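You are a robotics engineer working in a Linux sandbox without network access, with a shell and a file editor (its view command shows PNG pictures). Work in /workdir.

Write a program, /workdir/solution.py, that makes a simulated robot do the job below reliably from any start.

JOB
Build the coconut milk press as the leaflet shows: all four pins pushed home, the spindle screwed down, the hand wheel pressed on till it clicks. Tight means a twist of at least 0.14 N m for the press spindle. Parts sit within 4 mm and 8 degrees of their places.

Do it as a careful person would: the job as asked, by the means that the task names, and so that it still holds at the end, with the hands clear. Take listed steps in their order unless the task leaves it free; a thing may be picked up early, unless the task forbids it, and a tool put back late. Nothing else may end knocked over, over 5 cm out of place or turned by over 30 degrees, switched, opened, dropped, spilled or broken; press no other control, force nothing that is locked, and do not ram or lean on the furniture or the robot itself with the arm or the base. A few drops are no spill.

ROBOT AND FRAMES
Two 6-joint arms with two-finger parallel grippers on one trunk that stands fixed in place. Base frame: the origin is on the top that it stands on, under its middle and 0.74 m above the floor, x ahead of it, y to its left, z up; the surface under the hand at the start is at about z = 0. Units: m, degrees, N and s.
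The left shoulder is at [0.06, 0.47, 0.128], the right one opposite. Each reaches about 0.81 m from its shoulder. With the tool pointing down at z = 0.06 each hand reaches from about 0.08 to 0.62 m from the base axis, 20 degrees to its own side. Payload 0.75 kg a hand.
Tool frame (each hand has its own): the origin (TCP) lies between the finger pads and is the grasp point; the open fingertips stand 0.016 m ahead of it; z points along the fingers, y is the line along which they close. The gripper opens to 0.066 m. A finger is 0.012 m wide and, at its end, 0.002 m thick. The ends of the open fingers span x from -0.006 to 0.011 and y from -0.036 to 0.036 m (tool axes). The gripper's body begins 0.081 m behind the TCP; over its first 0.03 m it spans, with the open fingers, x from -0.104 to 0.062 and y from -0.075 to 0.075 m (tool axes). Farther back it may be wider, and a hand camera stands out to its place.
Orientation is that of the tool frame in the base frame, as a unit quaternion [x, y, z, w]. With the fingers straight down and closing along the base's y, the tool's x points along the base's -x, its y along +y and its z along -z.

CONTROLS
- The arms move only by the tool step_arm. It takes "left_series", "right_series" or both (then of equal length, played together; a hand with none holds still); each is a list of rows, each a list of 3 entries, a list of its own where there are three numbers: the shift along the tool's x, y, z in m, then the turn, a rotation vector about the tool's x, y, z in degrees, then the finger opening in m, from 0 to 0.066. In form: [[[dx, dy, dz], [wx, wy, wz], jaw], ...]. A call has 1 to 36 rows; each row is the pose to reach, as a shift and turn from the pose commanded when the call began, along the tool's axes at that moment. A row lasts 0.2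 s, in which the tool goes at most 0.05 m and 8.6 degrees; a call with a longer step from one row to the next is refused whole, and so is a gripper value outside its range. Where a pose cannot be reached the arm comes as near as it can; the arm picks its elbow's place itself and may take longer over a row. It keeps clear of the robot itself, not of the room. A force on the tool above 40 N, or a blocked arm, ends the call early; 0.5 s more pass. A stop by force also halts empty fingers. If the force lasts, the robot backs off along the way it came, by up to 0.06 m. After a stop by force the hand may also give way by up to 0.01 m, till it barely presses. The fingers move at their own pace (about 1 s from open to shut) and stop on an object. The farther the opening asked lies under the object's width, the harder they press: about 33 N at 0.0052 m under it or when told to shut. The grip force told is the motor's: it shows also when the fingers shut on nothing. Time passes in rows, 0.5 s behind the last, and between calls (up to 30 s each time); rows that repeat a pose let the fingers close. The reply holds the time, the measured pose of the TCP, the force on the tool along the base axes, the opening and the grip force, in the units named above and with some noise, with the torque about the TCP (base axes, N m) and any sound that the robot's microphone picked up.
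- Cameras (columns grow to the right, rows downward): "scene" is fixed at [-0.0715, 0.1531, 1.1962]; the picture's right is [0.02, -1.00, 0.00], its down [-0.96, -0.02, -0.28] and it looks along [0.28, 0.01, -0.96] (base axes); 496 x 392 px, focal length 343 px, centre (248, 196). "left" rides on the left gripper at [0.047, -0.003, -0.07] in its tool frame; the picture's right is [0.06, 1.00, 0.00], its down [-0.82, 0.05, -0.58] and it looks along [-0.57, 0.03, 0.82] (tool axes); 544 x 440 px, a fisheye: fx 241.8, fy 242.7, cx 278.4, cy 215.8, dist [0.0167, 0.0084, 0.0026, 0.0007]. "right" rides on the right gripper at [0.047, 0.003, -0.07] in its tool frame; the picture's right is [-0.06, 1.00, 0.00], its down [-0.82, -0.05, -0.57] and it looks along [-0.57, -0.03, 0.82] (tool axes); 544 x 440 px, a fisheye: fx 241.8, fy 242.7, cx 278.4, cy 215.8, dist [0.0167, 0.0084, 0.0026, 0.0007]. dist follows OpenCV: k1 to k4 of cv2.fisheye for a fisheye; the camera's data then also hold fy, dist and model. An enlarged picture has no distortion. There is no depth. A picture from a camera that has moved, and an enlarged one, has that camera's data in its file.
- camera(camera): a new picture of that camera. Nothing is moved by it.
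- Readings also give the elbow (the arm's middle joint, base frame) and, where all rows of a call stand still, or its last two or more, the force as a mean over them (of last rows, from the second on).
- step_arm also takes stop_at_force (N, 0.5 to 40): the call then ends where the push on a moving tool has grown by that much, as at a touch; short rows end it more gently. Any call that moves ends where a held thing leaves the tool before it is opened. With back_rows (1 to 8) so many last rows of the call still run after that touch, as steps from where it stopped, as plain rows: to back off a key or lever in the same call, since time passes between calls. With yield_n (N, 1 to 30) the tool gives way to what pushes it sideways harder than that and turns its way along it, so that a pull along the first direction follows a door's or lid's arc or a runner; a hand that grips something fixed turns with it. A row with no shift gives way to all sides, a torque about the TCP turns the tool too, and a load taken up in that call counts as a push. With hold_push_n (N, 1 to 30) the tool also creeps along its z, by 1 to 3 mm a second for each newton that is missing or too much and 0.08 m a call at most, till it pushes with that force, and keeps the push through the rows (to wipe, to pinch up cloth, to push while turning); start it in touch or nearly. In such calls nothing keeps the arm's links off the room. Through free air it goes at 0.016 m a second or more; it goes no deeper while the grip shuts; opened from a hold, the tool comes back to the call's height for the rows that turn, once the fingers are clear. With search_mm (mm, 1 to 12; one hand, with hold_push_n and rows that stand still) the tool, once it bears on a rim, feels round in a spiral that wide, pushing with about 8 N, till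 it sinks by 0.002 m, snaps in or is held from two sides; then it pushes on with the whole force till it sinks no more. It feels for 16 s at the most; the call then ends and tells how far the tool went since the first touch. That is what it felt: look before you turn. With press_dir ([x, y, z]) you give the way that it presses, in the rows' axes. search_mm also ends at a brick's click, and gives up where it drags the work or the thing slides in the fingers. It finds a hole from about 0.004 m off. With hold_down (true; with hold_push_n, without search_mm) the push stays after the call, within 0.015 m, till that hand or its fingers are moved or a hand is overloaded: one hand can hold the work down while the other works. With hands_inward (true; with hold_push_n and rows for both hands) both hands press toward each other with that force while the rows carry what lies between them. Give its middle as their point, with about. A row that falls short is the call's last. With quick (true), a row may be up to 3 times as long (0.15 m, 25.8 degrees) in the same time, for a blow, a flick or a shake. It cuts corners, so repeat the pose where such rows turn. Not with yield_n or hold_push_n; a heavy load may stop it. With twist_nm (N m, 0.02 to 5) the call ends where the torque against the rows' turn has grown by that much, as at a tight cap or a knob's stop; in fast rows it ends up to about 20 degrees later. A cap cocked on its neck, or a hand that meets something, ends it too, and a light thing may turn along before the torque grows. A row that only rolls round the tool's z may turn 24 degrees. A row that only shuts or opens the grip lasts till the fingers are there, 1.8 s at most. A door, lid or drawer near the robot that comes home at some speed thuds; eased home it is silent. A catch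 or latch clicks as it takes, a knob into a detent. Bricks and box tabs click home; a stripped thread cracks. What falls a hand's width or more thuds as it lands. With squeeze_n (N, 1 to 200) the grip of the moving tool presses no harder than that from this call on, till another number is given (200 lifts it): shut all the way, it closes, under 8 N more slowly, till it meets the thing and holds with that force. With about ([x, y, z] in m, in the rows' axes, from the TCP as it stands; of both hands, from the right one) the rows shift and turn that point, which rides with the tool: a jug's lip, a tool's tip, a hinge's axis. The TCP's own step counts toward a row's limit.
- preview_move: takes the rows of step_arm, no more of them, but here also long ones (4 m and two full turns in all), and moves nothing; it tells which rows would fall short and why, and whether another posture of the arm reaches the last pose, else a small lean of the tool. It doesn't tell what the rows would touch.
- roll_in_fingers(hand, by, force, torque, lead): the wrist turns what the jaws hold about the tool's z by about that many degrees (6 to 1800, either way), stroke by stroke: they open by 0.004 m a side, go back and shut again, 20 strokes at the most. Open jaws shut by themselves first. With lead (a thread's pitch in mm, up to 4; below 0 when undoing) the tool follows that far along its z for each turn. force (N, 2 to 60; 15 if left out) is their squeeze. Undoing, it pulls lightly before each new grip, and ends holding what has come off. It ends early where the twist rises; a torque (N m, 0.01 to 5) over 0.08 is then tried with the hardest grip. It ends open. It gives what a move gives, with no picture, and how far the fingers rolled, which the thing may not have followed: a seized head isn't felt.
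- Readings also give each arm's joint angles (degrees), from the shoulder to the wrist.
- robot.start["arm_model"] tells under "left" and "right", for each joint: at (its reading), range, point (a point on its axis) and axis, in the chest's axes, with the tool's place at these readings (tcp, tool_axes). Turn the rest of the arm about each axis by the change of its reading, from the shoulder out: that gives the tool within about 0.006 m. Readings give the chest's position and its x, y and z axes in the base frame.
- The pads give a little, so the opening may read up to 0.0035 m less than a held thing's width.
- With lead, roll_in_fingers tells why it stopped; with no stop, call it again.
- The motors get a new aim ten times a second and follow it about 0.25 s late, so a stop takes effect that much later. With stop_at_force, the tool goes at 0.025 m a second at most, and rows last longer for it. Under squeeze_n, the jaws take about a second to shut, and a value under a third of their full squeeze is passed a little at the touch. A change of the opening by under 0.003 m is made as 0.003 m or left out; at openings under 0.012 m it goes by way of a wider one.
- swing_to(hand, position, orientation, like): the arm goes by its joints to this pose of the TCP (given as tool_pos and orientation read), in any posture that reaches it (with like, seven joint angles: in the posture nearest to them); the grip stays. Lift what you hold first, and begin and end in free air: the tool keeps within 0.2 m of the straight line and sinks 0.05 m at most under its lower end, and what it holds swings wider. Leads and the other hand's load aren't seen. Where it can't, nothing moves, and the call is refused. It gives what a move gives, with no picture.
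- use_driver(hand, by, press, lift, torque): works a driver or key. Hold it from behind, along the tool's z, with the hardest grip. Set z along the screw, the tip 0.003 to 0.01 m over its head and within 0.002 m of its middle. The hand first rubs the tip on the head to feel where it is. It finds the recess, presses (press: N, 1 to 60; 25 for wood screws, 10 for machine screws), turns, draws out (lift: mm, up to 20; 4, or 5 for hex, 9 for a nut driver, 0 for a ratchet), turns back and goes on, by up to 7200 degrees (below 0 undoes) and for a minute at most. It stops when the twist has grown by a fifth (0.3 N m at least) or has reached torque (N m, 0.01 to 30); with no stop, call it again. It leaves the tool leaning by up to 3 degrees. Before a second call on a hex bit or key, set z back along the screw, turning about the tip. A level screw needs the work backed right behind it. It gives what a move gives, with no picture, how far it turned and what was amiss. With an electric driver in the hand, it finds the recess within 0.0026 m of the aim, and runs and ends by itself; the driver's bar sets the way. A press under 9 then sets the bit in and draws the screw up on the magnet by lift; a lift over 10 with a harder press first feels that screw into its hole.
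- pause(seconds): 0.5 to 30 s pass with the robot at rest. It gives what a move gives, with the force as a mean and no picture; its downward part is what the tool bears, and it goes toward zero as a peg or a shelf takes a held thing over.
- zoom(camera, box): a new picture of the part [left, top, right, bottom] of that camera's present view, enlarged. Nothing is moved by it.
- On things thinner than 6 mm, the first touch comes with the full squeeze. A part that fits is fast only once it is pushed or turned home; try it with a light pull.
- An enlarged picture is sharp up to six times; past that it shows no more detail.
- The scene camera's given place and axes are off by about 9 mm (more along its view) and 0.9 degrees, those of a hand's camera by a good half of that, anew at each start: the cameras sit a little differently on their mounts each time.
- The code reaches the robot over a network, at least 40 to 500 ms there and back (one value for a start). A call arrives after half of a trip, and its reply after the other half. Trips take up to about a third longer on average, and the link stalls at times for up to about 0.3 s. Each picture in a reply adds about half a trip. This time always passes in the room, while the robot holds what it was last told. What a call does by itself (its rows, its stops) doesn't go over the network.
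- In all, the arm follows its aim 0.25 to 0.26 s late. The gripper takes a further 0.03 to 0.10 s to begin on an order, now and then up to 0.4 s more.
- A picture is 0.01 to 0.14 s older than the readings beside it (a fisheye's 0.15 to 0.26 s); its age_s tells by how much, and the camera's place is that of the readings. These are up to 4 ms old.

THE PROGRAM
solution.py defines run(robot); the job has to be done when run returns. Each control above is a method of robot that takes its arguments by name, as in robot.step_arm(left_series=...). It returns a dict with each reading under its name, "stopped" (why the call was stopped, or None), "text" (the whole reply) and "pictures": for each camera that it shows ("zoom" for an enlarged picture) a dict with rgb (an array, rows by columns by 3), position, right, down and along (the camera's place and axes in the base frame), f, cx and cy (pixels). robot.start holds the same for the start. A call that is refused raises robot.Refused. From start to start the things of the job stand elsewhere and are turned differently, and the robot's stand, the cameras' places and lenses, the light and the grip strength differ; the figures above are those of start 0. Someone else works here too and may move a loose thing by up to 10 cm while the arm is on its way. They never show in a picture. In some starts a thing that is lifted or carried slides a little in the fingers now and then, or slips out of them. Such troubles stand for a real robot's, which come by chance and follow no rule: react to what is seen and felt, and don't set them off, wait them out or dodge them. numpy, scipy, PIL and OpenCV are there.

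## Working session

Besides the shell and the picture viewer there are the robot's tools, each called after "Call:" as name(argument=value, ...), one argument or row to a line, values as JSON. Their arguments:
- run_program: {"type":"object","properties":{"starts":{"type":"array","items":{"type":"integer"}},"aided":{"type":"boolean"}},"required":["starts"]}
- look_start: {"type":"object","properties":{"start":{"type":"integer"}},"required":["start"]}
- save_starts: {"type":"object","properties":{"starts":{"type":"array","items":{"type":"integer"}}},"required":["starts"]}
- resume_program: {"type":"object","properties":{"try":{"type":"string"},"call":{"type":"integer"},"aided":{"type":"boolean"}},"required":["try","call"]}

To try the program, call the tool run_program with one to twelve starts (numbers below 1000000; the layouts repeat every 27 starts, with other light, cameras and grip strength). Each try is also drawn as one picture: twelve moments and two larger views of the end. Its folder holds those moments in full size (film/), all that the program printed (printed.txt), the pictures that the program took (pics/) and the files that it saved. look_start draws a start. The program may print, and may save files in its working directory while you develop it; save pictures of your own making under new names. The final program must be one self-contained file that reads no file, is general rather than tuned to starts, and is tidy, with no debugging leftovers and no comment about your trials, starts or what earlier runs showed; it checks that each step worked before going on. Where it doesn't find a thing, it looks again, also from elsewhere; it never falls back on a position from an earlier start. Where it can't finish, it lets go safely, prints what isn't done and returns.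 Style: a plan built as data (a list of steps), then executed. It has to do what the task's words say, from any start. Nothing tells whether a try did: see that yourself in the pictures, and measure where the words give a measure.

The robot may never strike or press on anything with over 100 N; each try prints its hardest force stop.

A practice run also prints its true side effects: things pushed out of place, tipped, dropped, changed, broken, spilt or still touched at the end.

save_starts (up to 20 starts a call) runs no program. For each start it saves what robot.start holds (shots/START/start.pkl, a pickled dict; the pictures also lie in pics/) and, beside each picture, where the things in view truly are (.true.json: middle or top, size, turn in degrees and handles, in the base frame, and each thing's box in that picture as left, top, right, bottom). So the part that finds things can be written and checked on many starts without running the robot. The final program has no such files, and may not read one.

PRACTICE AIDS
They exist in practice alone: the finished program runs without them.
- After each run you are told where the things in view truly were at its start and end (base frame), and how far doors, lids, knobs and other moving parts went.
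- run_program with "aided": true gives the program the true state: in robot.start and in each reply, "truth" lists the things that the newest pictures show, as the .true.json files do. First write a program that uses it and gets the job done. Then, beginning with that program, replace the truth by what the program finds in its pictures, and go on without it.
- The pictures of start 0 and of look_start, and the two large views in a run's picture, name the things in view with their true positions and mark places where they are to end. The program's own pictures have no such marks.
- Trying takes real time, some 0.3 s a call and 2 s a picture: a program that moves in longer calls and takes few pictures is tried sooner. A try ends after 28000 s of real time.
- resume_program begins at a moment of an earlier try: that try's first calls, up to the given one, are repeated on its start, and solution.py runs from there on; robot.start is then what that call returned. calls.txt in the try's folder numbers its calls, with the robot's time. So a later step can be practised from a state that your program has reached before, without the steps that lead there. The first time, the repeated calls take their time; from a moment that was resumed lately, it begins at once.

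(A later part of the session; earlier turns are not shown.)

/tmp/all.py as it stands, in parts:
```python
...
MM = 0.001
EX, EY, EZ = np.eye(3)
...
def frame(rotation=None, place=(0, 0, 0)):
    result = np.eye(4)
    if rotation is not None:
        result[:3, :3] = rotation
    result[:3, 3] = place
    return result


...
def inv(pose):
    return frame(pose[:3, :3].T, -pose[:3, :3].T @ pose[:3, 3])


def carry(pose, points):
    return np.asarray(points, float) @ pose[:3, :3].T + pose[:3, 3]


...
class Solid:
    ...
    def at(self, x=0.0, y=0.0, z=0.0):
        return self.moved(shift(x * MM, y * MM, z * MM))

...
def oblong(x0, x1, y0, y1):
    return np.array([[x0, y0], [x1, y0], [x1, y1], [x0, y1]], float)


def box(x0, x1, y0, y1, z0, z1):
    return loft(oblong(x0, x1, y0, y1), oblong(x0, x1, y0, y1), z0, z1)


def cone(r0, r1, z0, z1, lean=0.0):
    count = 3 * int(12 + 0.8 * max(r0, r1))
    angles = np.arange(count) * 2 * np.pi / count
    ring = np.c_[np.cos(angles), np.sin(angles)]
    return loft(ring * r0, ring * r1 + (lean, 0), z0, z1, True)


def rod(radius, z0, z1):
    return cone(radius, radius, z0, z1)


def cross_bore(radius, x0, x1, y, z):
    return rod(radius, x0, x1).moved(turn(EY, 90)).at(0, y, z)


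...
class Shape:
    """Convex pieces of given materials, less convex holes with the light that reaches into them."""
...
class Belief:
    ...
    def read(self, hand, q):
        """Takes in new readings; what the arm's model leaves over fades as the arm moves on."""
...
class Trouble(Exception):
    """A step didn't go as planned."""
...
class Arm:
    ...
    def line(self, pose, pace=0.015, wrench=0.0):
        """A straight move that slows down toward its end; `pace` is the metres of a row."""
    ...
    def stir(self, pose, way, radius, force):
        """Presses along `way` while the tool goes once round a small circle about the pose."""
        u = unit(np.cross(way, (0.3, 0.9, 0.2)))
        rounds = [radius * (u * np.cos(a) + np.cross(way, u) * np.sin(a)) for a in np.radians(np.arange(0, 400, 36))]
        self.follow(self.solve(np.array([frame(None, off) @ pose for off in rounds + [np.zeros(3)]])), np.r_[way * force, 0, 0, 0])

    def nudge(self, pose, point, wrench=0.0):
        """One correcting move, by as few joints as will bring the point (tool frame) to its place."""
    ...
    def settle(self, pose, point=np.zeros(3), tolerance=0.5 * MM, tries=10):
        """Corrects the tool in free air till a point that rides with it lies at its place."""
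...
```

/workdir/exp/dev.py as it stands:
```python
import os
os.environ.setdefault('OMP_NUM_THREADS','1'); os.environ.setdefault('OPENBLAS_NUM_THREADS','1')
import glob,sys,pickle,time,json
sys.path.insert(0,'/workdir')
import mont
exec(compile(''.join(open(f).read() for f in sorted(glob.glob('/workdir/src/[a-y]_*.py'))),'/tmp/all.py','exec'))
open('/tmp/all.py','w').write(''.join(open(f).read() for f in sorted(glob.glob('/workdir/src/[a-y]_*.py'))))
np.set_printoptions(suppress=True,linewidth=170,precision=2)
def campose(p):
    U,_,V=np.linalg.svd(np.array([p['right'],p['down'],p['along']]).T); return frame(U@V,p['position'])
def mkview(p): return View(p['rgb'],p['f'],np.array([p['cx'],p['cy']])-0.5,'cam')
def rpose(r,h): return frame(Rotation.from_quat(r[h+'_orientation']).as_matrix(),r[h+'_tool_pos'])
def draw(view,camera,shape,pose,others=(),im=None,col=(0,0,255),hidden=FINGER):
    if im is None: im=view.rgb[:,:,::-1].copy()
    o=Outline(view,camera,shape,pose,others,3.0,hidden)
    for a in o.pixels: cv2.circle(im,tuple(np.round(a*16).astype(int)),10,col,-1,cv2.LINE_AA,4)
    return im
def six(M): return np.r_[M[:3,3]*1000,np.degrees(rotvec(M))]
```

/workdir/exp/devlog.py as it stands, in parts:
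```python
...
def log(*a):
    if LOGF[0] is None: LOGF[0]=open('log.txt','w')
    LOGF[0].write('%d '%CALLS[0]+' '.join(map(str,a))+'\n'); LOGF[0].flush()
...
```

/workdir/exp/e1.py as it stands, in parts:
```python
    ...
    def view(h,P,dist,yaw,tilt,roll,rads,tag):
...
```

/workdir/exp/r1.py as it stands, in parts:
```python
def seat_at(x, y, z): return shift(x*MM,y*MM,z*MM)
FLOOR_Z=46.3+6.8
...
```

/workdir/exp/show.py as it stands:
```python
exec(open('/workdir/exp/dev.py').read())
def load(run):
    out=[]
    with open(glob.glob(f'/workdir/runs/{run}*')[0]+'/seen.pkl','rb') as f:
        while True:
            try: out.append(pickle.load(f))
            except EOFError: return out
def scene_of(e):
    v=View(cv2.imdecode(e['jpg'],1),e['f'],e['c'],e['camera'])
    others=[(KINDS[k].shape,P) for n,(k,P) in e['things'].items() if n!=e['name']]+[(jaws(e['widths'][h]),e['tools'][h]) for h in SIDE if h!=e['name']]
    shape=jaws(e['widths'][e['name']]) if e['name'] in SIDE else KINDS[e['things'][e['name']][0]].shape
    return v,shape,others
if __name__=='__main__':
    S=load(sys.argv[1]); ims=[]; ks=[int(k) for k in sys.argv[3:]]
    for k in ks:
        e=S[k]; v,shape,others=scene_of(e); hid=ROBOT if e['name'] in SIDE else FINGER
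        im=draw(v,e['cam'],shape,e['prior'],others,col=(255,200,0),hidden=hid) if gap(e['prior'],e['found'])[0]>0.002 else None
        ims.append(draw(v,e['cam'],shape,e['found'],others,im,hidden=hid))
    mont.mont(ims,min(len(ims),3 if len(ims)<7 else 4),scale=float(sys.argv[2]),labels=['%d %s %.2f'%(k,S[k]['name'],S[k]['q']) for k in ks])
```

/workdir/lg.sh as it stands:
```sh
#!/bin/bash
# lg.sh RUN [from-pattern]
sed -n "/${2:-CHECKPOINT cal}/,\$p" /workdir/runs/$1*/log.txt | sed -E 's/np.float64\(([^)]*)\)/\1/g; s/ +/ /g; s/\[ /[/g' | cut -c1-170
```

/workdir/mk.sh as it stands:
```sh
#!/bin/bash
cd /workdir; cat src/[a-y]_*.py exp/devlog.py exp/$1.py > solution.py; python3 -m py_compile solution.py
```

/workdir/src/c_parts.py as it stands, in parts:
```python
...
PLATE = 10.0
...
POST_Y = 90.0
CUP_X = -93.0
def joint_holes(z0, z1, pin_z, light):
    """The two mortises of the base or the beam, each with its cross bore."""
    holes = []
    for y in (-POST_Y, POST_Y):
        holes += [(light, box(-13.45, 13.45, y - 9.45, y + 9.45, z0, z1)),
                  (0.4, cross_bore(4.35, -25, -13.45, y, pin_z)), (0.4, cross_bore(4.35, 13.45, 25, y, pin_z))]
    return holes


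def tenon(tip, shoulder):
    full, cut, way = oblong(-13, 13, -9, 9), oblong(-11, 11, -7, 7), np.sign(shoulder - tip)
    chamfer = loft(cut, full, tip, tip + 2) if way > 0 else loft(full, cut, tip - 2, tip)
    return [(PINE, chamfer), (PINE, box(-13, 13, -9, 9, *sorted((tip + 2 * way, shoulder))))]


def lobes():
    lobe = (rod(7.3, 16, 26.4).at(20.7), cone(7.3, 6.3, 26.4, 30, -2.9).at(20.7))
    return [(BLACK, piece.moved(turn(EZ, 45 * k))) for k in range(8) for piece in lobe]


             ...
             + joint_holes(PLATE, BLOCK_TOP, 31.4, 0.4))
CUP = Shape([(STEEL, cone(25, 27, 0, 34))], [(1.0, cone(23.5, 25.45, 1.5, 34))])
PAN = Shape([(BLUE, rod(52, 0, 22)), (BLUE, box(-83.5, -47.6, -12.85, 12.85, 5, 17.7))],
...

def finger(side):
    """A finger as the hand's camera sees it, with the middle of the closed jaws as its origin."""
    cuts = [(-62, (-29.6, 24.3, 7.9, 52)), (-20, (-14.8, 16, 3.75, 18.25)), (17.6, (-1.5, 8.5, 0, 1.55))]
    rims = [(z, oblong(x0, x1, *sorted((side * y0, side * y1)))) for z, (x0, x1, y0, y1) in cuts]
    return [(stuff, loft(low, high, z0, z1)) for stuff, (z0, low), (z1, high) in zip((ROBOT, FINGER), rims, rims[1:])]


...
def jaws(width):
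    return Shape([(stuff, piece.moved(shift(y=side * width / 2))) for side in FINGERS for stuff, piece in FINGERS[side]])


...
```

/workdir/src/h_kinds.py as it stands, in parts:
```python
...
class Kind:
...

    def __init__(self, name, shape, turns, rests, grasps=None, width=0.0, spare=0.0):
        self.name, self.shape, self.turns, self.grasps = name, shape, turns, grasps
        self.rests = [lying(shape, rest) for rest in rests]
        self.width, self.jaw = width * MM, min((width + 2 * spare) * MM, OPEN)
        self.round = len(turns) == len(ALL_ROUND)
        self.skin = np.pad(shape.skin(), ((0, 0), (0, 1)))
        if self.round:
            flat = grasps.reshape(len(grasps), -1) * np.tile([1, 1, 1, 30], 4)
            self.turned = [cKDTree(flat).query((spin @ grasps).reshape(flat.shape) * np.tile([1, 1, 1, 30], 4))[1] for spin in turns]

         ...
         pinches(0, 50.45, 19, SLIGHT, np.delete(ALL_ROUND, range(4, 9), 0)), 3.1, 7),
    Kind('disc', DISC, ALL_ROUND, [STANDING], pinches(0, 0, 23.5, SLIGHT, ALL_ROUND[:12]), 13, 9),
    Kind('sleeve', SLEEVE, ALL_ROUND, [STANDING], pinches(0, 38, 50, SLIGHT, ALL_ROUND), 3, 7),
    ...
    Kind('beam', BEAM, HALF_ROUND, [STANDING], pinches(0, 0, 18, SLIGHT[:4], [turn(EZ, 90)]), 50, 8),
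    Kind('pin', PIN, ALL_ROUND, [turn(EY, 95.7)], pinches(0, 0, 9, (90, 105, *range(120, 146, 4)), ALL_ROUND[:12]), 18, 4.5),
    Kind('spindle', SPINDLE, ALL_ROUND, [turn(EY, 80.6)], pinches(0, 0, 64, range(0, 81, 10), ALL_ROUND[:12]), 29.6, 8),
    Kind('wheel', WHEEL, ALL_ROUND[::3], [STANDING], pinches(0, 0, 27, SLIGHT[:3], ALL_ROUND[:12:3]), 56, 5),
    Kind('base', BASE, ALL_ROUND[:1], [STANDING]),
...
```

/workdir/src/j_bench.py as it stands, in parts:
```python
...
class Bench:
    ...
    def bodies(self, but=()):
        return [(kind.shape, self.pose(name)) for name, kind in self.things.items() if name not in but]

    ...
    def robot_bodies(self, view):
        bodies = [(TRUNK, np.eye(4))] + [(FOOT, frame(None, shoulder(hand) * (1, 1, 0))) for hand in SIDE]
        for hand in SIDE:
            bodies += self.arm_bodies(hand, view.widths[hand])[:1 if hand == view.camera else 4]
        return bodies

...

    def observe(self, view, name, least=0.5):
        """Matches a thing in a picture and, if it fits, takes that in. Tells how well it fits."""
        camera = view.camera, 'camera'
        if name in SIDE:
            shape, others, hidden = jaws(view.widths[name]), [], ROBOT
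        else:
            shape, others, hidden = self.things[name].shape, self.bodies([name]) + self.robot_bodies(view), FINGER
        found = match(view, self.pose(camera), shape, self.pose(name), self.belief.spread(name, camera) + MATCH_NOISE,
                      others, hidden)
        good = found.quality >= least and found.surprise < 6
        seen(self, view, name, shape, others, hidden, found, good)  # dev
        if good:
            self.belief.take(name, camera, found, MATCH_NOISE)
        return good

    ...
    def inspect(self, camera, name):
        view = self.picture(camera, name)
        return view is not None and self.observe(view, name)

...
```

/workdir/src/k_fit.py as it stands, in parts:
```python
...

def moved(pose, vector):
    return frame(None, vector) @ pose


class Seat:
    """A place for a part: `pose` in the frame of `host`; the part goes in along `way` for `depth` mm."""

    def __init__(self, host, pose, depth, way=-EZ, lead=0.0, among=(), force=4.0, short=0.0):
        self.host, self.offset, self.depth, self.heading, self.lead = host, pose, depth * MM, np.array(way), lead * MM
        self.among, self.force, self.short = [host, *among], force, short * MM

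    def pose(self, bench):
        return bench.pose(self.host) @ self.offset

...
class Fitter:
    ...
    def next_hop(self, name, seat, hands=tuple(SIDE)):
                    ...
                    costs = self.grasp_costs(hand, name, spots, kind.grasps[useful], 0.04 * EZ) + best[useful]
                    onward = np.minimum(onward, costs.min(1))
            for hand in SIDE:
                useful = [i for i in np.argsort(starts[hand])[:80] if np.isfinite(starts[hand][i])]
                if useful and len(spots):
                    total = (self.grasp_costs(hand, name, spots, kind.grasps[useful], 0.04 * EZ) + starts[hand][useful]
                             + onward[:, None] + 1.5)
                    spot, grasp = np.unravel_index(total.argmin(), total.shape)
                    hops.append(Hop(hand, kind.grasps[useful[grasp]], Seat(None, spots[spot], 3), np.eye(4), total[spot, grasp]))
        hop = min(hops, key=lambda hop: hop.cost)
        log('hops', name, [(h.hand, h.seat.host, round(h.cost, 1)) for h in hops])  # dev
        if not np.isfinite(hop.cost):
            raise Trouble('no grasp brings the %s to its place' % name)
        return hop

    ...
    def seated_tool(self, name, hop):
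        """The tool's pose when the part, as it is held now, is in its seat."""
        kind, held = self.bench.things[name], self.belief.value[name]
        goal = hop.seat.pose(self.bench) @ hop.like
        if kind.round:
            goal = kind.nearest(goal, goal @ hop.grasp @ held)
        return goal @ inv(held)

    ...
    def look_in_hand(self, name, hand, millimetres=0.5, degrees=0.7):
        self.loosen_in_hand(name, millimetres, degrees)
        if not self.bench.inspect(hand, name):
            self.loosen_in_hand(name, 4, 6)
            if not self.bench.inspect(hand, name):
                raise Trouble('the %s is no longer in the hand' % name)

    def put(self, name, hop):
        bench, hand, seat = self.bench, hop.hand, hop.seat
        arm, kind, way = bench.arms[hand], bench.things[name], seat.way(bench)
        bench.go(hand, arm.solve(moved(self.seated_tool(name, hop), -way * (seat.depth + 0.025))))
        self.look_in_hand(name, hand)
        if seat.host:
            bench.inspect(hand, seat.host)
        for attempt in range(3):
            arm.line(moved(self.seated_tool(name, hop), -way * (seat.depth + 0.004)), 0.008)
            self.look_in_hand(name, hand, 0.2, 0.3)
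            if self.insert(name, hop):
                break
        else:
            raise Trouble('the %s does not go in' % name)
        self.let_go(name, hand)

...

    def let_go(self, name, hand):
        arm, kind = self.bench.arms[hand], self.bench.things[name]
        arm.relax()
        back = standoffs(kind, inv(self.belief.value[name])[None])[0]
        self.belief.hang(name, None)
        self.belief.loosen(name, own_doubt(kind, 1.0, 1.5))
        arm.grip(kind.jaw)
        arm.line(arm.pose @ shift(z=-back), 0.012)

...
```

View /tmp/a.png

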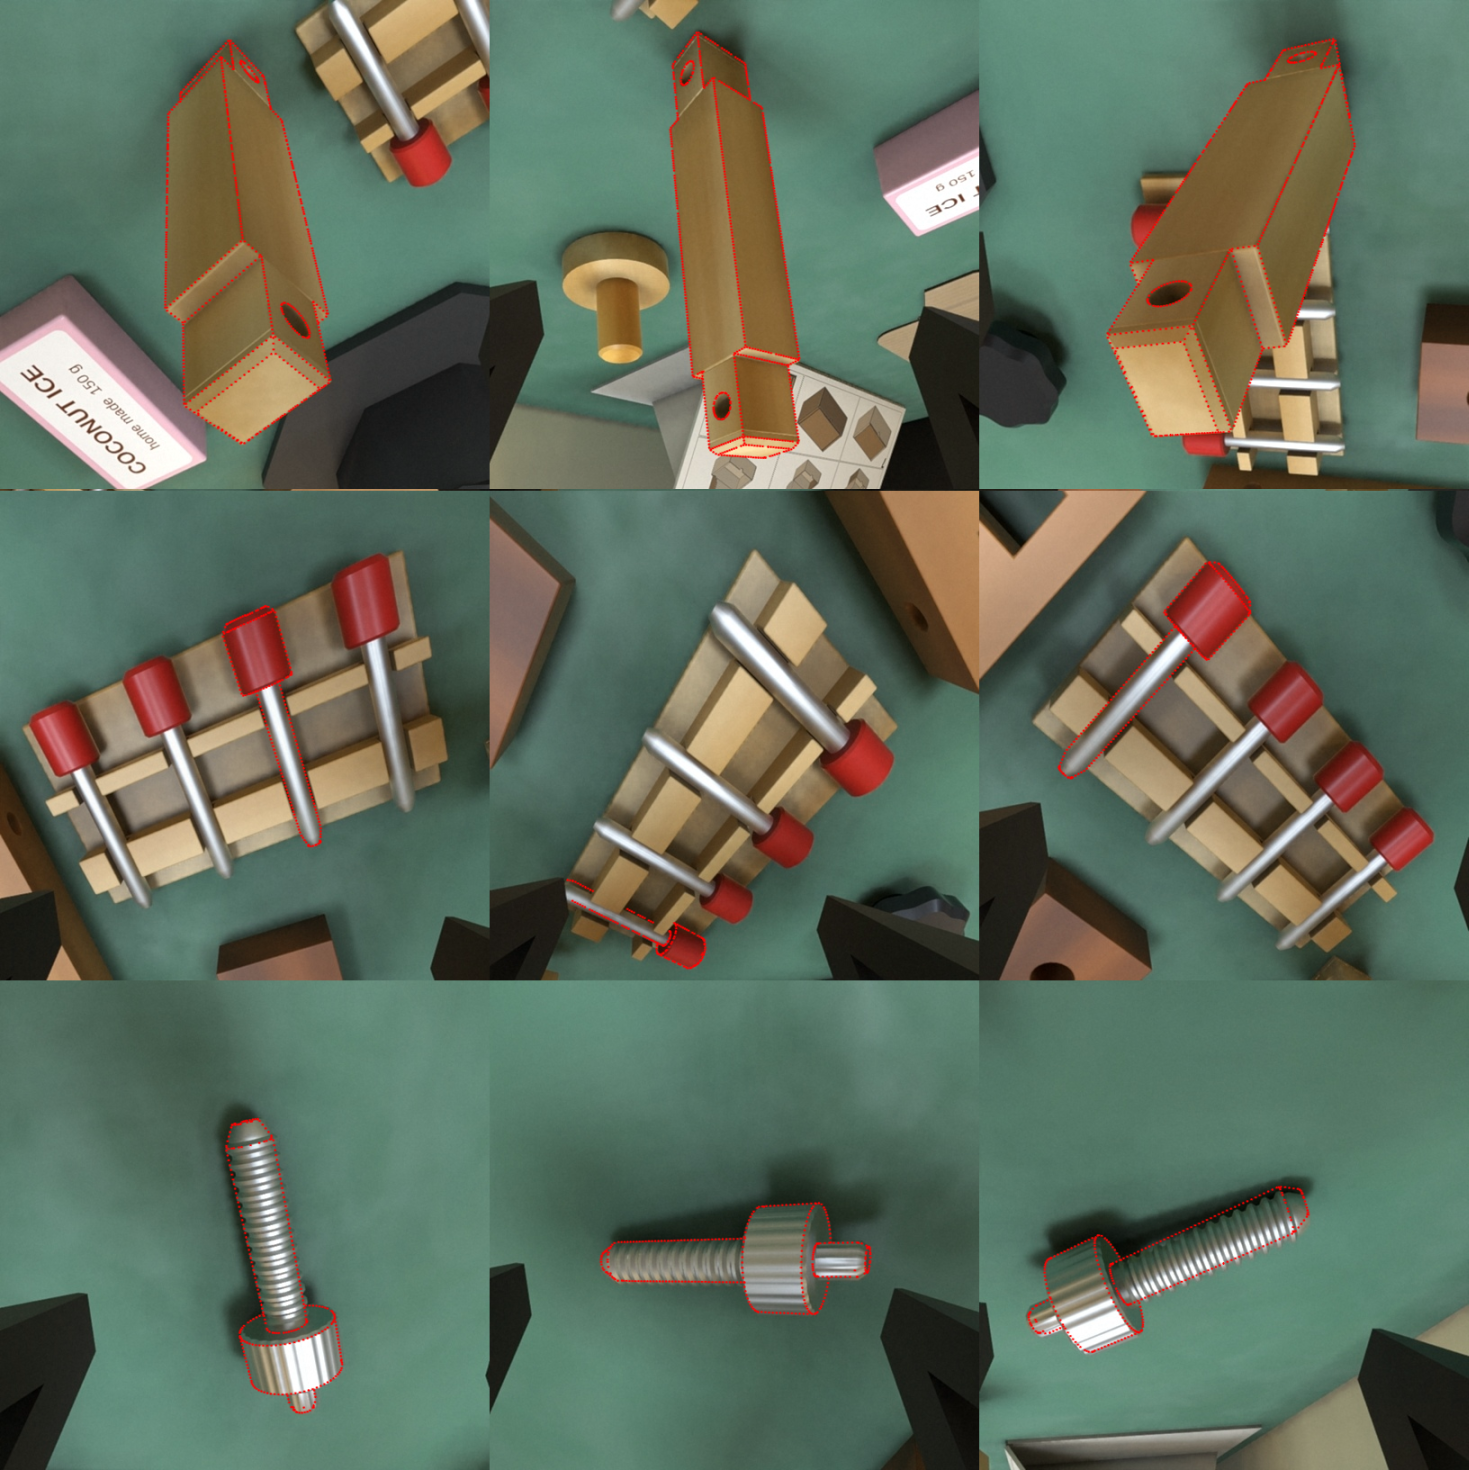

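```bash
cd /workdir && cat > exp/ed.py <<'E'
def sub(f,a,b,c=1):
    f='/workdir/'+f; s=open(f).read(); assert a in s,(f,a); open(f,'w').write(s.replace(a,b) if c==0 else s.replace(a,b,c))
def between(f,a,b,new):
    """replace from the start of a up to (not including) b; b=None: to the end"""
    f='/workdir/'+f; s=open(f).read(); i=s.index(a); j=s.index(b,i+1) if b else len(s); open(f,'w').write(s[:i]+new+s[j:])
E
python3 - <<'E'
exec(open('/workdir/exp/ed.py').read())
between('src/c_parts.py','CUP = Shape','def finger','''CUP = Shape([(STEEL, cone(25.1, 27, 0, 34))], [(1.0, cone(23.5, 25.45, 1.5, 34))])
PAN = Shape([(BLUE, rod(52, 0, 22)), (BLUE, box(-83.85, -47.6, -12.85, 12.85, 5.6, 17.7))],
            [(0.9, rod(48.9, 6.8, 22)), (0.9, box(-83.85, -40, -10.15, 10.15, 6.8, 22))])
DISC = Shape([(WHITE, rod(45.5, 0, 5)), (WHITE, rod(36.1, 5, 8.65)), (WHITE, cone(36.1, 33, 8.65, 11)),
              (WHITE, rod(6.5, 11, 28.2)), (WHITE, cone(6.5, 5, 28.2, 30))])
SLEEVE = Shape([(STEEL, rod(39.5, 0, 58))], [(0.7, rod(36.4, 0, 58))])
PLUNGER = Shape([(PINE, rod(35, 0, 20.85)), (PINE, rod(13.95, 20.85, 68)), (PINE, cone(13.95, 12, 68, 70))])
UPRIGHT = Shape([(PINE, box(-12.7, 12.7, -14.7, 14.7, 30.5, 141.5))] + tenon(0, 30.5) + tenon(172, 141.5),
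                [(0.4, cross_bore(4.5, -12.7, 12.7, 0, z)) for z in (15, 157)])
BEAM = Shape([(WOOD, box(-24.9, 24.9, -114.85, 114.85, 0, 29.75)), (BRASS, rod(16, 29.75, 31.9))],
             [(0.2, rod(7.3, 0, 31.9))] + joint_holes(0, 29.75, 15, 0.5))
PIN = Shape([(RED, cone(6.8, 8.9, 0, 2)), (RED, rod(8.9, 2, 20)), (STEEL, rod(4.05, 20, 71)),
             (STEEL, cone(4.05, 2.4, 71, 76.5))])
SPINDLE = Shape([(STEEL, cone(3.5, 6.3, 0, 5)), (STEEL, rod(6.3, 5, 56)), (STEEL, rod(14.9, 56, 72.3)),
                 (STEEL, rod(4.5, 72.3, 83.5)), (STEEL, cone(4.5, 3.3, 83.5, 86))])
WHEEL = Shape([(BLACK, rod(13, 0, 15.6)), (BLACK, rod(25.4, 15.6, 25.8)), (BLACK, cone(25.4, 22.2, 25.8, 30))] + lobes())
HOLDER = Shape([(TEAK, box(-82, 82, -24.9, 24.9, 0, 27.8))],
               [(0.5, rod(7.9, 5, 27.8).at(-55))] + [(0.5, box(x - 14.15, x + 14.15, -10.1, 10.1, 5, 27.8)) for x in (0, 55)])
REST = Shape([(PINE, box(0, 72.3, -69.9, 69.9, -1.7, 4.3)), (PINE, box(23.65, 29.4, -69.9, 69.9, 4.3, 19.3)),
              (PINE, box(47.65, 61.45, -69.9, 69.9, 4.3, 19.3))],
             [(0.6, box(23, 63, y - 4.75, y + 4.75, 9, 19.3)) for y in (-54, -18, 18, 54)])


''')
sub('src/c_parts.py','oblong(-13, 13, -9, 9), oblong(-11, 11, -7, 7)','oblong(-12.7, 12.7, -8.85, 8.85), oblong(-11, 11, -7.1, 7.1)')
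sub('src/c_parts.py','box(-13, 13, -9, 9, *sorted','box(-12.7, 12.7, -8.85, 8.85, *sorted')
sub('src/c_parts.py','(rod(7.3, 16, 26.4).at(20.7), cone(7.3, 6.3, 26.4, 30, -2.9).at(20.7))','(rod(8.3, 15.6, 25.8).at(19.65), cone(8.3, 7.5, 25.8, 30, -3.2).at(19.65))')
sub('src/c_parts.py','cross_bore(4.35, -25, -13.45, y, pin_z)), (0.4, cross_bore(4.35,','cross_bore(4.4, -25, -13.45, y, pin_z)), (0.4, cross_bore(4.4,')
sub('src/j_bench.py','def observe(self, view, name, least=0.5):','def observe(self, view, name):')
sub('src/j_bench.py','''shape, others, hidden = jaws(view.widths[name]), [], ROBOT
        else:
            shape, others, hidden = self.things[name].shape, self.bodies([name]) + self.robot_bodies(view), FINGER''','''shape, others, hidden, least = jaws(view.widths[name]), [], ROBOT, 0.5
        else:
            shape, least = self.things[name].shape, self.things[name].least
            others, hidden = self.bodies([name]) + self.robot_bodies(view), FINGER''')
sub('src/h_kinds.py','width=0.0, spare=0.0):','width=0.0, spare=0.0, least=0.45):')
sub('src/h_kinds.py','self.name, self.shape, self.turns, self.grasps = name, shape, turns, grasps','self.name, self.shape, self.turns, self.grasps, self.least = name, shape, turns, grasps, least')
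sub('src/h_kinds.py','ALL_ROUND[:12]), 13, 9)','ALL_ROUND[:12]), 13, 9, 0.38)')
sub('src/h_kinds.py','ALL_ROUND[:12]), 29.6, 8)','ALL_ROUND[:12]), 29.6, 8, 0.28)')
sub('src/h_kinds.py','ALL_ROUND[:12]), 18, 4.5)','ALL_ROUND[:12]), 18, 4.5, 0.38)')
sub('src/h_kinds.py','ALL_ROUND[:12:3]), 56, 5)','ALL_ROUND[:12:3]), 56, 5, 0.38)')
between('src/k_fit.py','        for attempt in range(3):\n            arm.line(moved(self.seated_tool','    def let_go','''        across = np.linalg.svd(way[None])[2][1:]
        for aside in SEARCH:
            if self.enter(name, hop, seat.play * np.array(aside) @ across) and self.lower(name, hop):
                return self.let_go(name, hand)
        raise Trouble('the %s does not go in' % name)

    def lead(self, name, hop):
        """The point of the part that enters first, in the tool frame."""
        return carry(self.belief.value[name], inv(hop.like)[:3] @ np.r_[0, 0, hop.seat.lead, 1])

    def depth_left(self, name, hop):
        lead = self.lead(name, hop)
        off = carry(self.seated_tool(name, hop), lead) - carry(self.bench.pose(hop.hand), lead)
        log('     off', -off / MM, self.bench.link.reply[hop.hand + '_wrist_force'])  # dev
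        return off @ hop.seat.way(self.bench)

    def enter(self, name, hop, aside):
        """Lines the part up before the seat's mouth and feels it in; tells whether it went in."""
        arm, seat, way = self.bench.arms[hop.hand], hop.seat, hop.seat.way(self.bench)
        arm.line(moved(self.seated_tool(name, hop), -way * (seat.depth + 0.007)), 0.008)
        self.look_in_hand(name, hop.hand, 0.2, 0.3)
        if seat.host:
            self.bench.inspect(hop.hand, seat.host)
        mouth, lead = moved(self.seated_tool(name, hop), aside - way * seat.depth), self.lead(name, hop)
        n = arm.settle(moved(mouth, -way * 0.002), lead, max(0.3 * seat.play, 0.45 * MM))
        log('hover', n, aside / MM)  # dev
        self.depth_left(name, hop)  # dev
        for _ in range(4):
            arm.nudge(moved(mouth, way * min(0.004, seat.depth)), lead)
            if self.depth_left(name, hop) < seat.depth - min(0.003, seat.depth - 0.002):
                self.look_in_hand(name, hop.hand, 0.3, 1.0)
                return self.depth_left(name, hop) < seat.depth - min(0.0025, seat.depth - 0.002)
        return False

    def lower(self, name, hop):
        """Takes the part the rest of the way; tells whether it got there."""
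        arm, seat, way = self.bench.arms[hop.hand], hop.seat, hop.seat.way(self.bench)
        left, stuck = self.depth_left(name, hop) - seat.short, 0
        while left > MM and stuck < (4 if left > 0.002 else 1):
            step = min(0.012, left + 0.001)
            goal = moved(self.seated_tool(name, hop), -way * (seat.short + left - step))
            if stuck > 1:
                arm.stir(moved(goal, -way * step), way, 0.6 * stuck * MM, seat.force)
            else:
                arm.line(goal, 0.004, np.r_[way * stuck * seat.force / 2, 0, 0, 0])
            before, left = left, self.depth_left(name, hop) - seat.short
            stuck = stuck + 1 if before - left < 0.3 * step else 0
        return left < 0.0025

''')
sub('src/k_fit.py','''def __init__(self, host, pose, depth, way=-EZ, lead=0.0, among=(), force=4.0, short=0.0):''','''def __init__(self, host, pose, depth, play, way=-EZ, lead=0.0, among=(), force=4.0, short=0.0):''')
sub('src/k_fit.py','self.among, self.force, self.short = [host, *among], force, short * MM','self.among, self.force, self.short, self.play = [host, *among], force, short * MM, play * MM')
sub('src/k_fit.py','Seat(None, spots[spot], 3)','Seat(None, spots[spot], 3, 4)')
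sub('src/k_fit.py','def moved(pose','SEARCH = [(0, 0), (0, 0), (0.8, 0), (-0.4, 0.7), (-0.4, -0.7), (-1.2, 0), (0.6, 1), (0.6, -1)]\n\n\ndef moved(pose')
between('exp/r1.py','STEPS=','def run','''STEPS=[('cup',Seat('base',seat_at(CUP_X,0,PLATE),5.3,1.4)),
 ('pan',Seat('base',seat_at(0,0,46.3),5,1.4)),
 ('disc',Seat('base',seat_at(0,0,FLOOR_Z),15.2,2)),
 ('sleeve',Seat('base',seat_at(0,0,FLOOR_Z+5),6,2)),
 ('plunger',Seat('base',seat_at(0,0,FLOOR_Z+11),52,1.5)),
 ('upright0',Seat('base',seat_at(0,-POST_Y,16.1),30,1.8)),
 ('upright1',Seat('base',seat_at(0,POST_Y,16.1),30,1.8)),
 ('beam',Seat('base',seat_at(0,0,158.1),30,1.8))]
''')
E
./mk.sh r1; grep -n "def put" -A14 src/k_fit.py
```

```text
169:    def put(self, name, hop):
170-        bench, hand, seat = self.bench, hop.hand, hop.seat
171-        arm, kind, way = bench.arms[hand], bench.things[name], seat.way(bench)
172-        bench.go(hand, arm.solve(moved(self.seated_tool(name, hop), -way * (seat.depth + 0.025))))
173-        self.look_in_hand(name, hand)
174-        if seat.host:
175-            bench.inspect(hand, seat.host)
176-        across = np.linalg.svd(way[None])[2][1:]
177-        for aside in SEARCH:
178-            if self.enter(name, hop, seat.play * np.array(aside) @ across) and self.lower(name, hop):
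179-                return self.let_go(name, hand)
180-        raise Trouble('the %s does not go in' % name)
181-
182-    def lead(self, name, hop):
183-        """The point of the part that enters first, in the tool frame."""
```

```bash
cd /workdir && python3 - <<'E'
exec(open('/workdir/exp/ed.py').read())
sub('exp/r1.py',"Seat('base',seat_at(0,0,FLOOR_Z+5),6,2)","Seat('disc',seat_at(0,0,5),6,2)")
sub('exp/r1.py',"Seat('base',seat_at(0,0,FLOOR_Z+11),52,1.5)","Seat('sleeve',seat_at(0,0,6),52,1.5)")
E
./mk.sh r1
```

```text
(no output)
```

Call:
resume_program(
  try="014_start1",
  call=69,
  aided=true,
)

```text
start 1: the program crashed; ended at 551 s after 188 calls; force stops 0; side effects: mp follower is still touched; picture: runs/016_start1/film.png
truly, at the start (base frame, m): steel cup middle [0.317, -0.297, 0.017], turned 131.0 degrees; spouted drip pan middle [0.429, -0.122, 0.011], turned -93.0 degrees; drain disc middle [0.453, -0.27, 0.015], turned -27.0 degrees; perforated sleeve middle [0.243, -0.152, 0.029], turned -3.0 degrees; wooden plunger middle [0.442, 0.534, 0.035], turned -132.0 degrees; pine upright middle [0.513, 0.145, 0.086], turned -172.0 degrees; pine upright middle [0.297, 0.467, 0.086], turned -169.0 degrees; cross beam middle [0.349, 0.251, 0.016], turned -1.0 degrees; cross pin middle [0.264, 0.418, 0.014], turned -88.0 degrees; cross pin middle [0.265, 0.382, 0.014], turned -88.0 degrees; cross pin middle [0.267, 0.346, 0.014], turned -88.0 degrees; cross pin middle [0.268, 0.31, 0.014], turned -88.0 degrees; press spindle middle [0.591, 0.291, 0.013], turned -23.0 degrees; hand wheel middle [0.149, 0.342, 0.015], turned -87.0 degrees; steel spindle middle [0.385, -0.545, 0.085], turned -90.0 degrees; brass back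 plate middle [0.435, -0.395, 0.02], turned 0.0 degrees
truly, at the end (base frame, m): steel cup middle [0.302, 0.084, 0.027], turned 164.0 degrees; spouted drip pan middle [0.378, 0.085, 0.057], turned -90.0 degrees; drain disc middle [0.395, 0.085, 0.068], turned 46.0 degrees; perforated sleeve middle [0.396, 0.085, 0.087], turned 34.0 degrees; wooden plunger middle [0.395, 0.085, 0.176], turned 179.0 degrees; pine upright middle [0.513, 0.145, 0.086], turned -172.0 degrees; pine upright middle [0.297, 0.467, 0.086], turned -169.0 degrees; cross beam middle [0.349, 0.251, 0.016], turned -1.0 degrees; cross pin middle [0.264, 0.418, 0.014], turned -88.0 degrees; cross pin middle [0.265, 0.382, 0.014], turned -88.0 degrees; cross pin middle [0.267, 0.346, 0.014], turned -88.0 degrees; cross pin middle [0.268, 0.31, 0.014], turned -88.0 degrees; press spindle middle [0.591, 0.291, 0.013], turned -23.0 degrees; hand wheel middle [0.149, 0.342, 0.015], turned -87.0 degrees; toothed fin middle [0.253, -0.678, 0.032], turned 180.0 degrees; upright holder middle [0.42, 0.355, 0.014], turned -90.0 degrees
truly, parts that move: brown mailer right inner wall turns from 90 (shut) to 0 (open) degrees: 0 at the start, 0 to 0 on the way, 0 at the end; brown mailer right wall top turns from 90 (shut) to 0 (open) degrees: 0 at the start, 0 to 0 on the way, 0 at the end; brown mailer right outer wall turns from 90 (shut) to 0 (open) degrees: -0 at the start, -0 to -0 on the way, -0 at the end
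Traceback (most recent call last):
  File "solution.py", line 1680, in run
    fitter.fit(name,seat); truth_vs(bench,name)
    ~~~~~~~~~~^^^^^^^^^^^
  File "solution.py", line 1577, in fit
    self.put(name, hop)
    ~~~~~~~~^^^^^^^^^^^
  File "solution.py", line 1511, in put
    self.look_in_hand(name, hand)
    ~~~~~~~~~~~~~~~~~^^^^^^^^^^^^
  File "solution.py", line 1505, in look_in_hand
    raise Trouble('the %s is no longer in the hand' % name)
devmod.Trouble: the plunger is no longer in the hand
```

```bash
cd /workdir && ./lg.sh 016 hops | grep -v "see#.* s[0-2]\.[0-9] .*\] $" | cut -c1-130;  python3 exp/show.py 016 0.7 $(grep -oP 'see#\K\d+' runs/016*/log.txt | tail -n 6)
```

```text
69 hops cup [('left', 'base', inf), ('right', 'base', 3.9)]
69 go right 3 [42. -13. 140. -17. 37. 44.]
72 see#0 right cup q0.70 w218 s3.6 [1.6 1.4 -1.9 -0. -0. 0.6] 
78 at grasp [0.6 -0.1 -0.1 0.1 0.4 -0.2]
79 gripped 0.0515 32.9
81 in hand [-0.5 -0.6 0.6 -0.6 -0. -0.1] 0.0515 origin [7. -0.2 30.4] axis [-33.4 -0.5 -94.3]
81 go right 3 [70. 41. 59. -9. 62. 28.]
90 hover 3 [0. 0. 0.]
90 off [-0.1 -0.4 7.3] [-0.1, -0.8, -3.1]
91 off [-0.2 -0.1 1.1] [-1.5, -3.6, -3.6]
92 off [-0.4 -1.2 0.6] [-1.5, -3.6, -3.6]
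92 off [-0.4 -1.2 0.6] [-1.5, -3.6, -3.6]
97 placed cup [0. 0. 0. -0. 0. 165.] [0. 1. 0.3 -0. -0.2 0. ]
97 TRUTH cup [0.302, 0.084, 0.027] 164.0 0 [0.01, 0.044] belief [296.3 83.1 27.3]
97 CHECKPOINT cup call 97 clock 243.8 cpu 2
97 hops pan [('left', 'base', 9.3), ('right', 'base', 5.7), ('left', None, 10.2), ('right', None, 5.2)]
97 go right 3 [37. 31. 77. 0. 72. 26.]
99 see#9 right pan q0.75 w481 s3.2 [-1.6 -0.1 -1.2 -0. 0.1 0.2] 
106 at grasp [-0.3 -0.1 1.1 0. 0. 0. ]
107 gripped 0.0021 33.1
109 in hand [-1.2 -1.8 0.6 -0.3 -0.1 2.2] 0.0021 origin [1.6 49. 27.4] axis [0. 0.6 -100. ]
109 go right 3 [73. 21. 96. 0. 63. 60.]
114 hover 1 [0. 0. 0.]
114 off [0.1 1. 3.9] [-0.8, -1.2, -1.7]
115 off [0.4 0.3 1.1] [-1.3, -5.8, -0.3]
116 off [0.3 0.2 1.4] [-1.3, -5.8, -0.3]
116 off [0.3 0.2 1.4] [-1.3, -5.8, -0.3]
117 off [0.4 -0.3 1.4] [-1.8, -6.4, -0.1]
122 placed pan [0. 0. 0. 0. 0. 0.] [0.2 -0.4 1.3 0.5 0.3 -0.2]
122 hops pan [('left', 'base', 2.3), ('right', 'base', 5.5)]
122 go right 3 [-90. -21. 97. 0. 104. -0.]
124 go left 2 [76. 23. 91. 0. 67. 91.]
127 see#16 left pan q0.71 w482 s3.7 [1.9 -1.1 -2.2 -0.2 -0.2 0.1] 
135 at grasp [0. -0.5 -0.6 0. 0.2 -0.2]
136 gripped 0.0022 32.7
138 in hand [1.4 1.4 -1.1 0.2 -0.1 1.5] 0.0022 origin [-1.7 -49.5 29.1] axis [0.3 -0.3 -100. ]
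138 go left 3 [47. 23. 82. 0. 75. 60.]
140 see#19 left pan q0.74 w367 s8.0 [-0.2 0.6 -5.9 1.6 0.9 0.6] BAD
148 hover 3 [0. 0. 0.]
148 off [-0.1 0.3 7. ] [3.4, -4.5, -1.9]
149 off [0.2 0.4 1.6] [-4.5, 2.6, -2.7]
150 off [0.1 0.4 1.1] [-4.5, 2.6, -2.7]
150 off [0.1 0.4 1.1] [-4.5, 2.6, -2.7]
151 off [0. 0.5 0.3] [6.6, -5.9, 0.4]
156 placed pan [0. 0. 0. 0. 0. 0.] [-0.9 0.5 0.5 0.1 0.1 -0.1]
156 TRUTH pan [0.378, 0.085, 0.057] -90.0 0 [0.046, 0.068] belief [372.2 84.8 57.9]
156 CHECKPOINT pan call 156 clock 353.7 cpu 4
156 hops disc [('left', 'base', inf), ('right', 'base', 4.4), ('right', None, 3.6)]
156 go left 2 [-90. -21. 97. -0. 104. -0.]
158 go right 2 [27. 21. 93. 0. 66. -6.]
167 at grasp [0.2 -0. 1.1 -0.1 -0. 0. ]
168 gripped 0.0118 33.1
170 in hand [0.9 1. 1. 0.2 -0. -0.1] 0.0118 origin [-1.3 -0.3 31.5] axis [0.4 -0.2 -100. ]
170 go right 3 [78. 27. 84. -0. 69. 18.]
176 hover 2 [0. 0. 0.]
176 off [-0.6 -0.3 4.8] [-0.9, -0.7, -1.7]
177 off [0.3 0.9 2. ] [-0.2, 2.2, 1.8]
178 off [0.5 -0.5 1.8] [-0.2, 2.2, 1.8]
178 off [0.5 -0.5 1.8] [-0.2, 2.2, 1.8]
179 off [0.3 2.1 1.6] [1.9, 7.7, 4.2]
184 placed disc [0. 0. 0. -0. -0. 0.4] [0.4 0.9 1.2 0.4 0.2 0.4]
184 hops disc [('left', 'base', 1.3), ('right', 'base', 4.3)]
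184 go right 2 [-90. -21. 97. 0. 104. -0.]
186 go left 3 [77. 23. 89. 3. 58. -14.]
189 see#33 left disc q0.59 w561 s3.8 [2.4 -0.5 -2.2 -0.2 -0.2 -0.1] 
195 at grasp [-0.6 -0.2 0.4 -0. 0.2 -0.1]
196 gripped 0.0116 32.9
198 in hand [-0.4 0.8 0.4 -0.3 0.1 -0. ] 0.0116 origin [4.8 -0.4 31.6] axis [-16.9 0.2 -98.6]
198 go left 3 [50. 24. 76. -1. 70. 5.]
206 hover 2 [0. 0. 0.]
206 off [-0.3 0.1 18. ] [-5.2, 6.1, -3.1]
207 off [-1.2 1.2 10.6] [-2.9, 5.2, -1.9]
208 off [-0.4 1.4 10.8] [-2.9, 5.2, -1.9]
208 off [-0.4 1.4 10.8] [-2.9, 5.2, -1.9]
209 off [0.1 -0.9 0.9] [2.5, -2.7, 3.1]
214 placed disc [0. 0. 0. 0. 0. 44.8] [-0.1 0.2 0.8 -0. 0. -0.2]
214 TRUTH disc [0.395, 0.085, 0.068] 45.0 0 [0.053, 0.083] belief [388.6 84.2 69.1]
214 CHECKPOINT disc call 214 clock 476.4 cpu 7
214 hops sleeve [('left', 'disc', 2.8), ('right', 'disc', 3.6)]
214 go left 3 [73. 35. 68. 13. 50. -25.]
216 see#42 left sleeve q0.74 w273 s3.9 [2.1 -0.5 -1.3 0.2 -0. 0.4] 
224 at grasp [0.4 0.3 -0.2 -0.6 0.3 0.2]
225 gripped 0.0032 33.4
227 in hand [-1.1 3.2 -0.5 -0.2 0.1 -0.1] 0.0032 origin [28. 36.9 51.2] axis [-49.7 0.2 -86.8]
227 go left 3 [52. 11. 96. 5. 43. -11.]
236 hover 3 [0. 0. 0.]
236 off [-0.5 0. 8.6] [0.2, 1.7, -2.6]
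237 off [-0.5 0.1 0. ] [1.5, -1.9, 0.8]
238 off [0.6 -0.3 -0.2] [1.5, -1.9, 0.8]
238 off [0.6 -0.3 -0.2] [1.5, -1.9, 0.8]
243 placed sleeve [0. 0. 0. -0. 0. -14.6] [1.1 -0.4 -0.2 0.1 -0. 0.4]
243 TRUTH sleeve [0.396, 0.085, 0.087] 34.0 0 [0.058, 0.116] belief [389.6 83.9 88.1]
243 CHECKPOINT sleeve call 243 clock 521.6 cpu 7
243 hops plunger [('left', 'sleeve', 2.1), ('right', 'sleeve', inf)]
243 go left 3 [-10. 2. 114. 1. 54. -7.]
245 see#51 left plunger q0.58 w373 s4.9 [1.9 1.3 2.8 0.2 0.2 -0.2] 
251 at grasp [-0.2 -0.1 -0.2 0. -0. 0.2]
252 gripped 0.0267 33.2
254 in hand [0.6 0.1 0.1 0.2 0. -0.2] 0.0267 origin [10. -0.5 64. ] axis [-17.1 0.2 -98.5]
254 go left 3 [50. 23. 62. -1. 85. 5.]
256 see#54 left plunger q0.37 w292 s0.2 [0.1 -0.1 0. -0.1 -0.1 0.1] BAD
257 see#55 left plunger q0.37 w268 s0.2 [0.1 -0. -0. -0.1 -0.1 0.5] BAD
```

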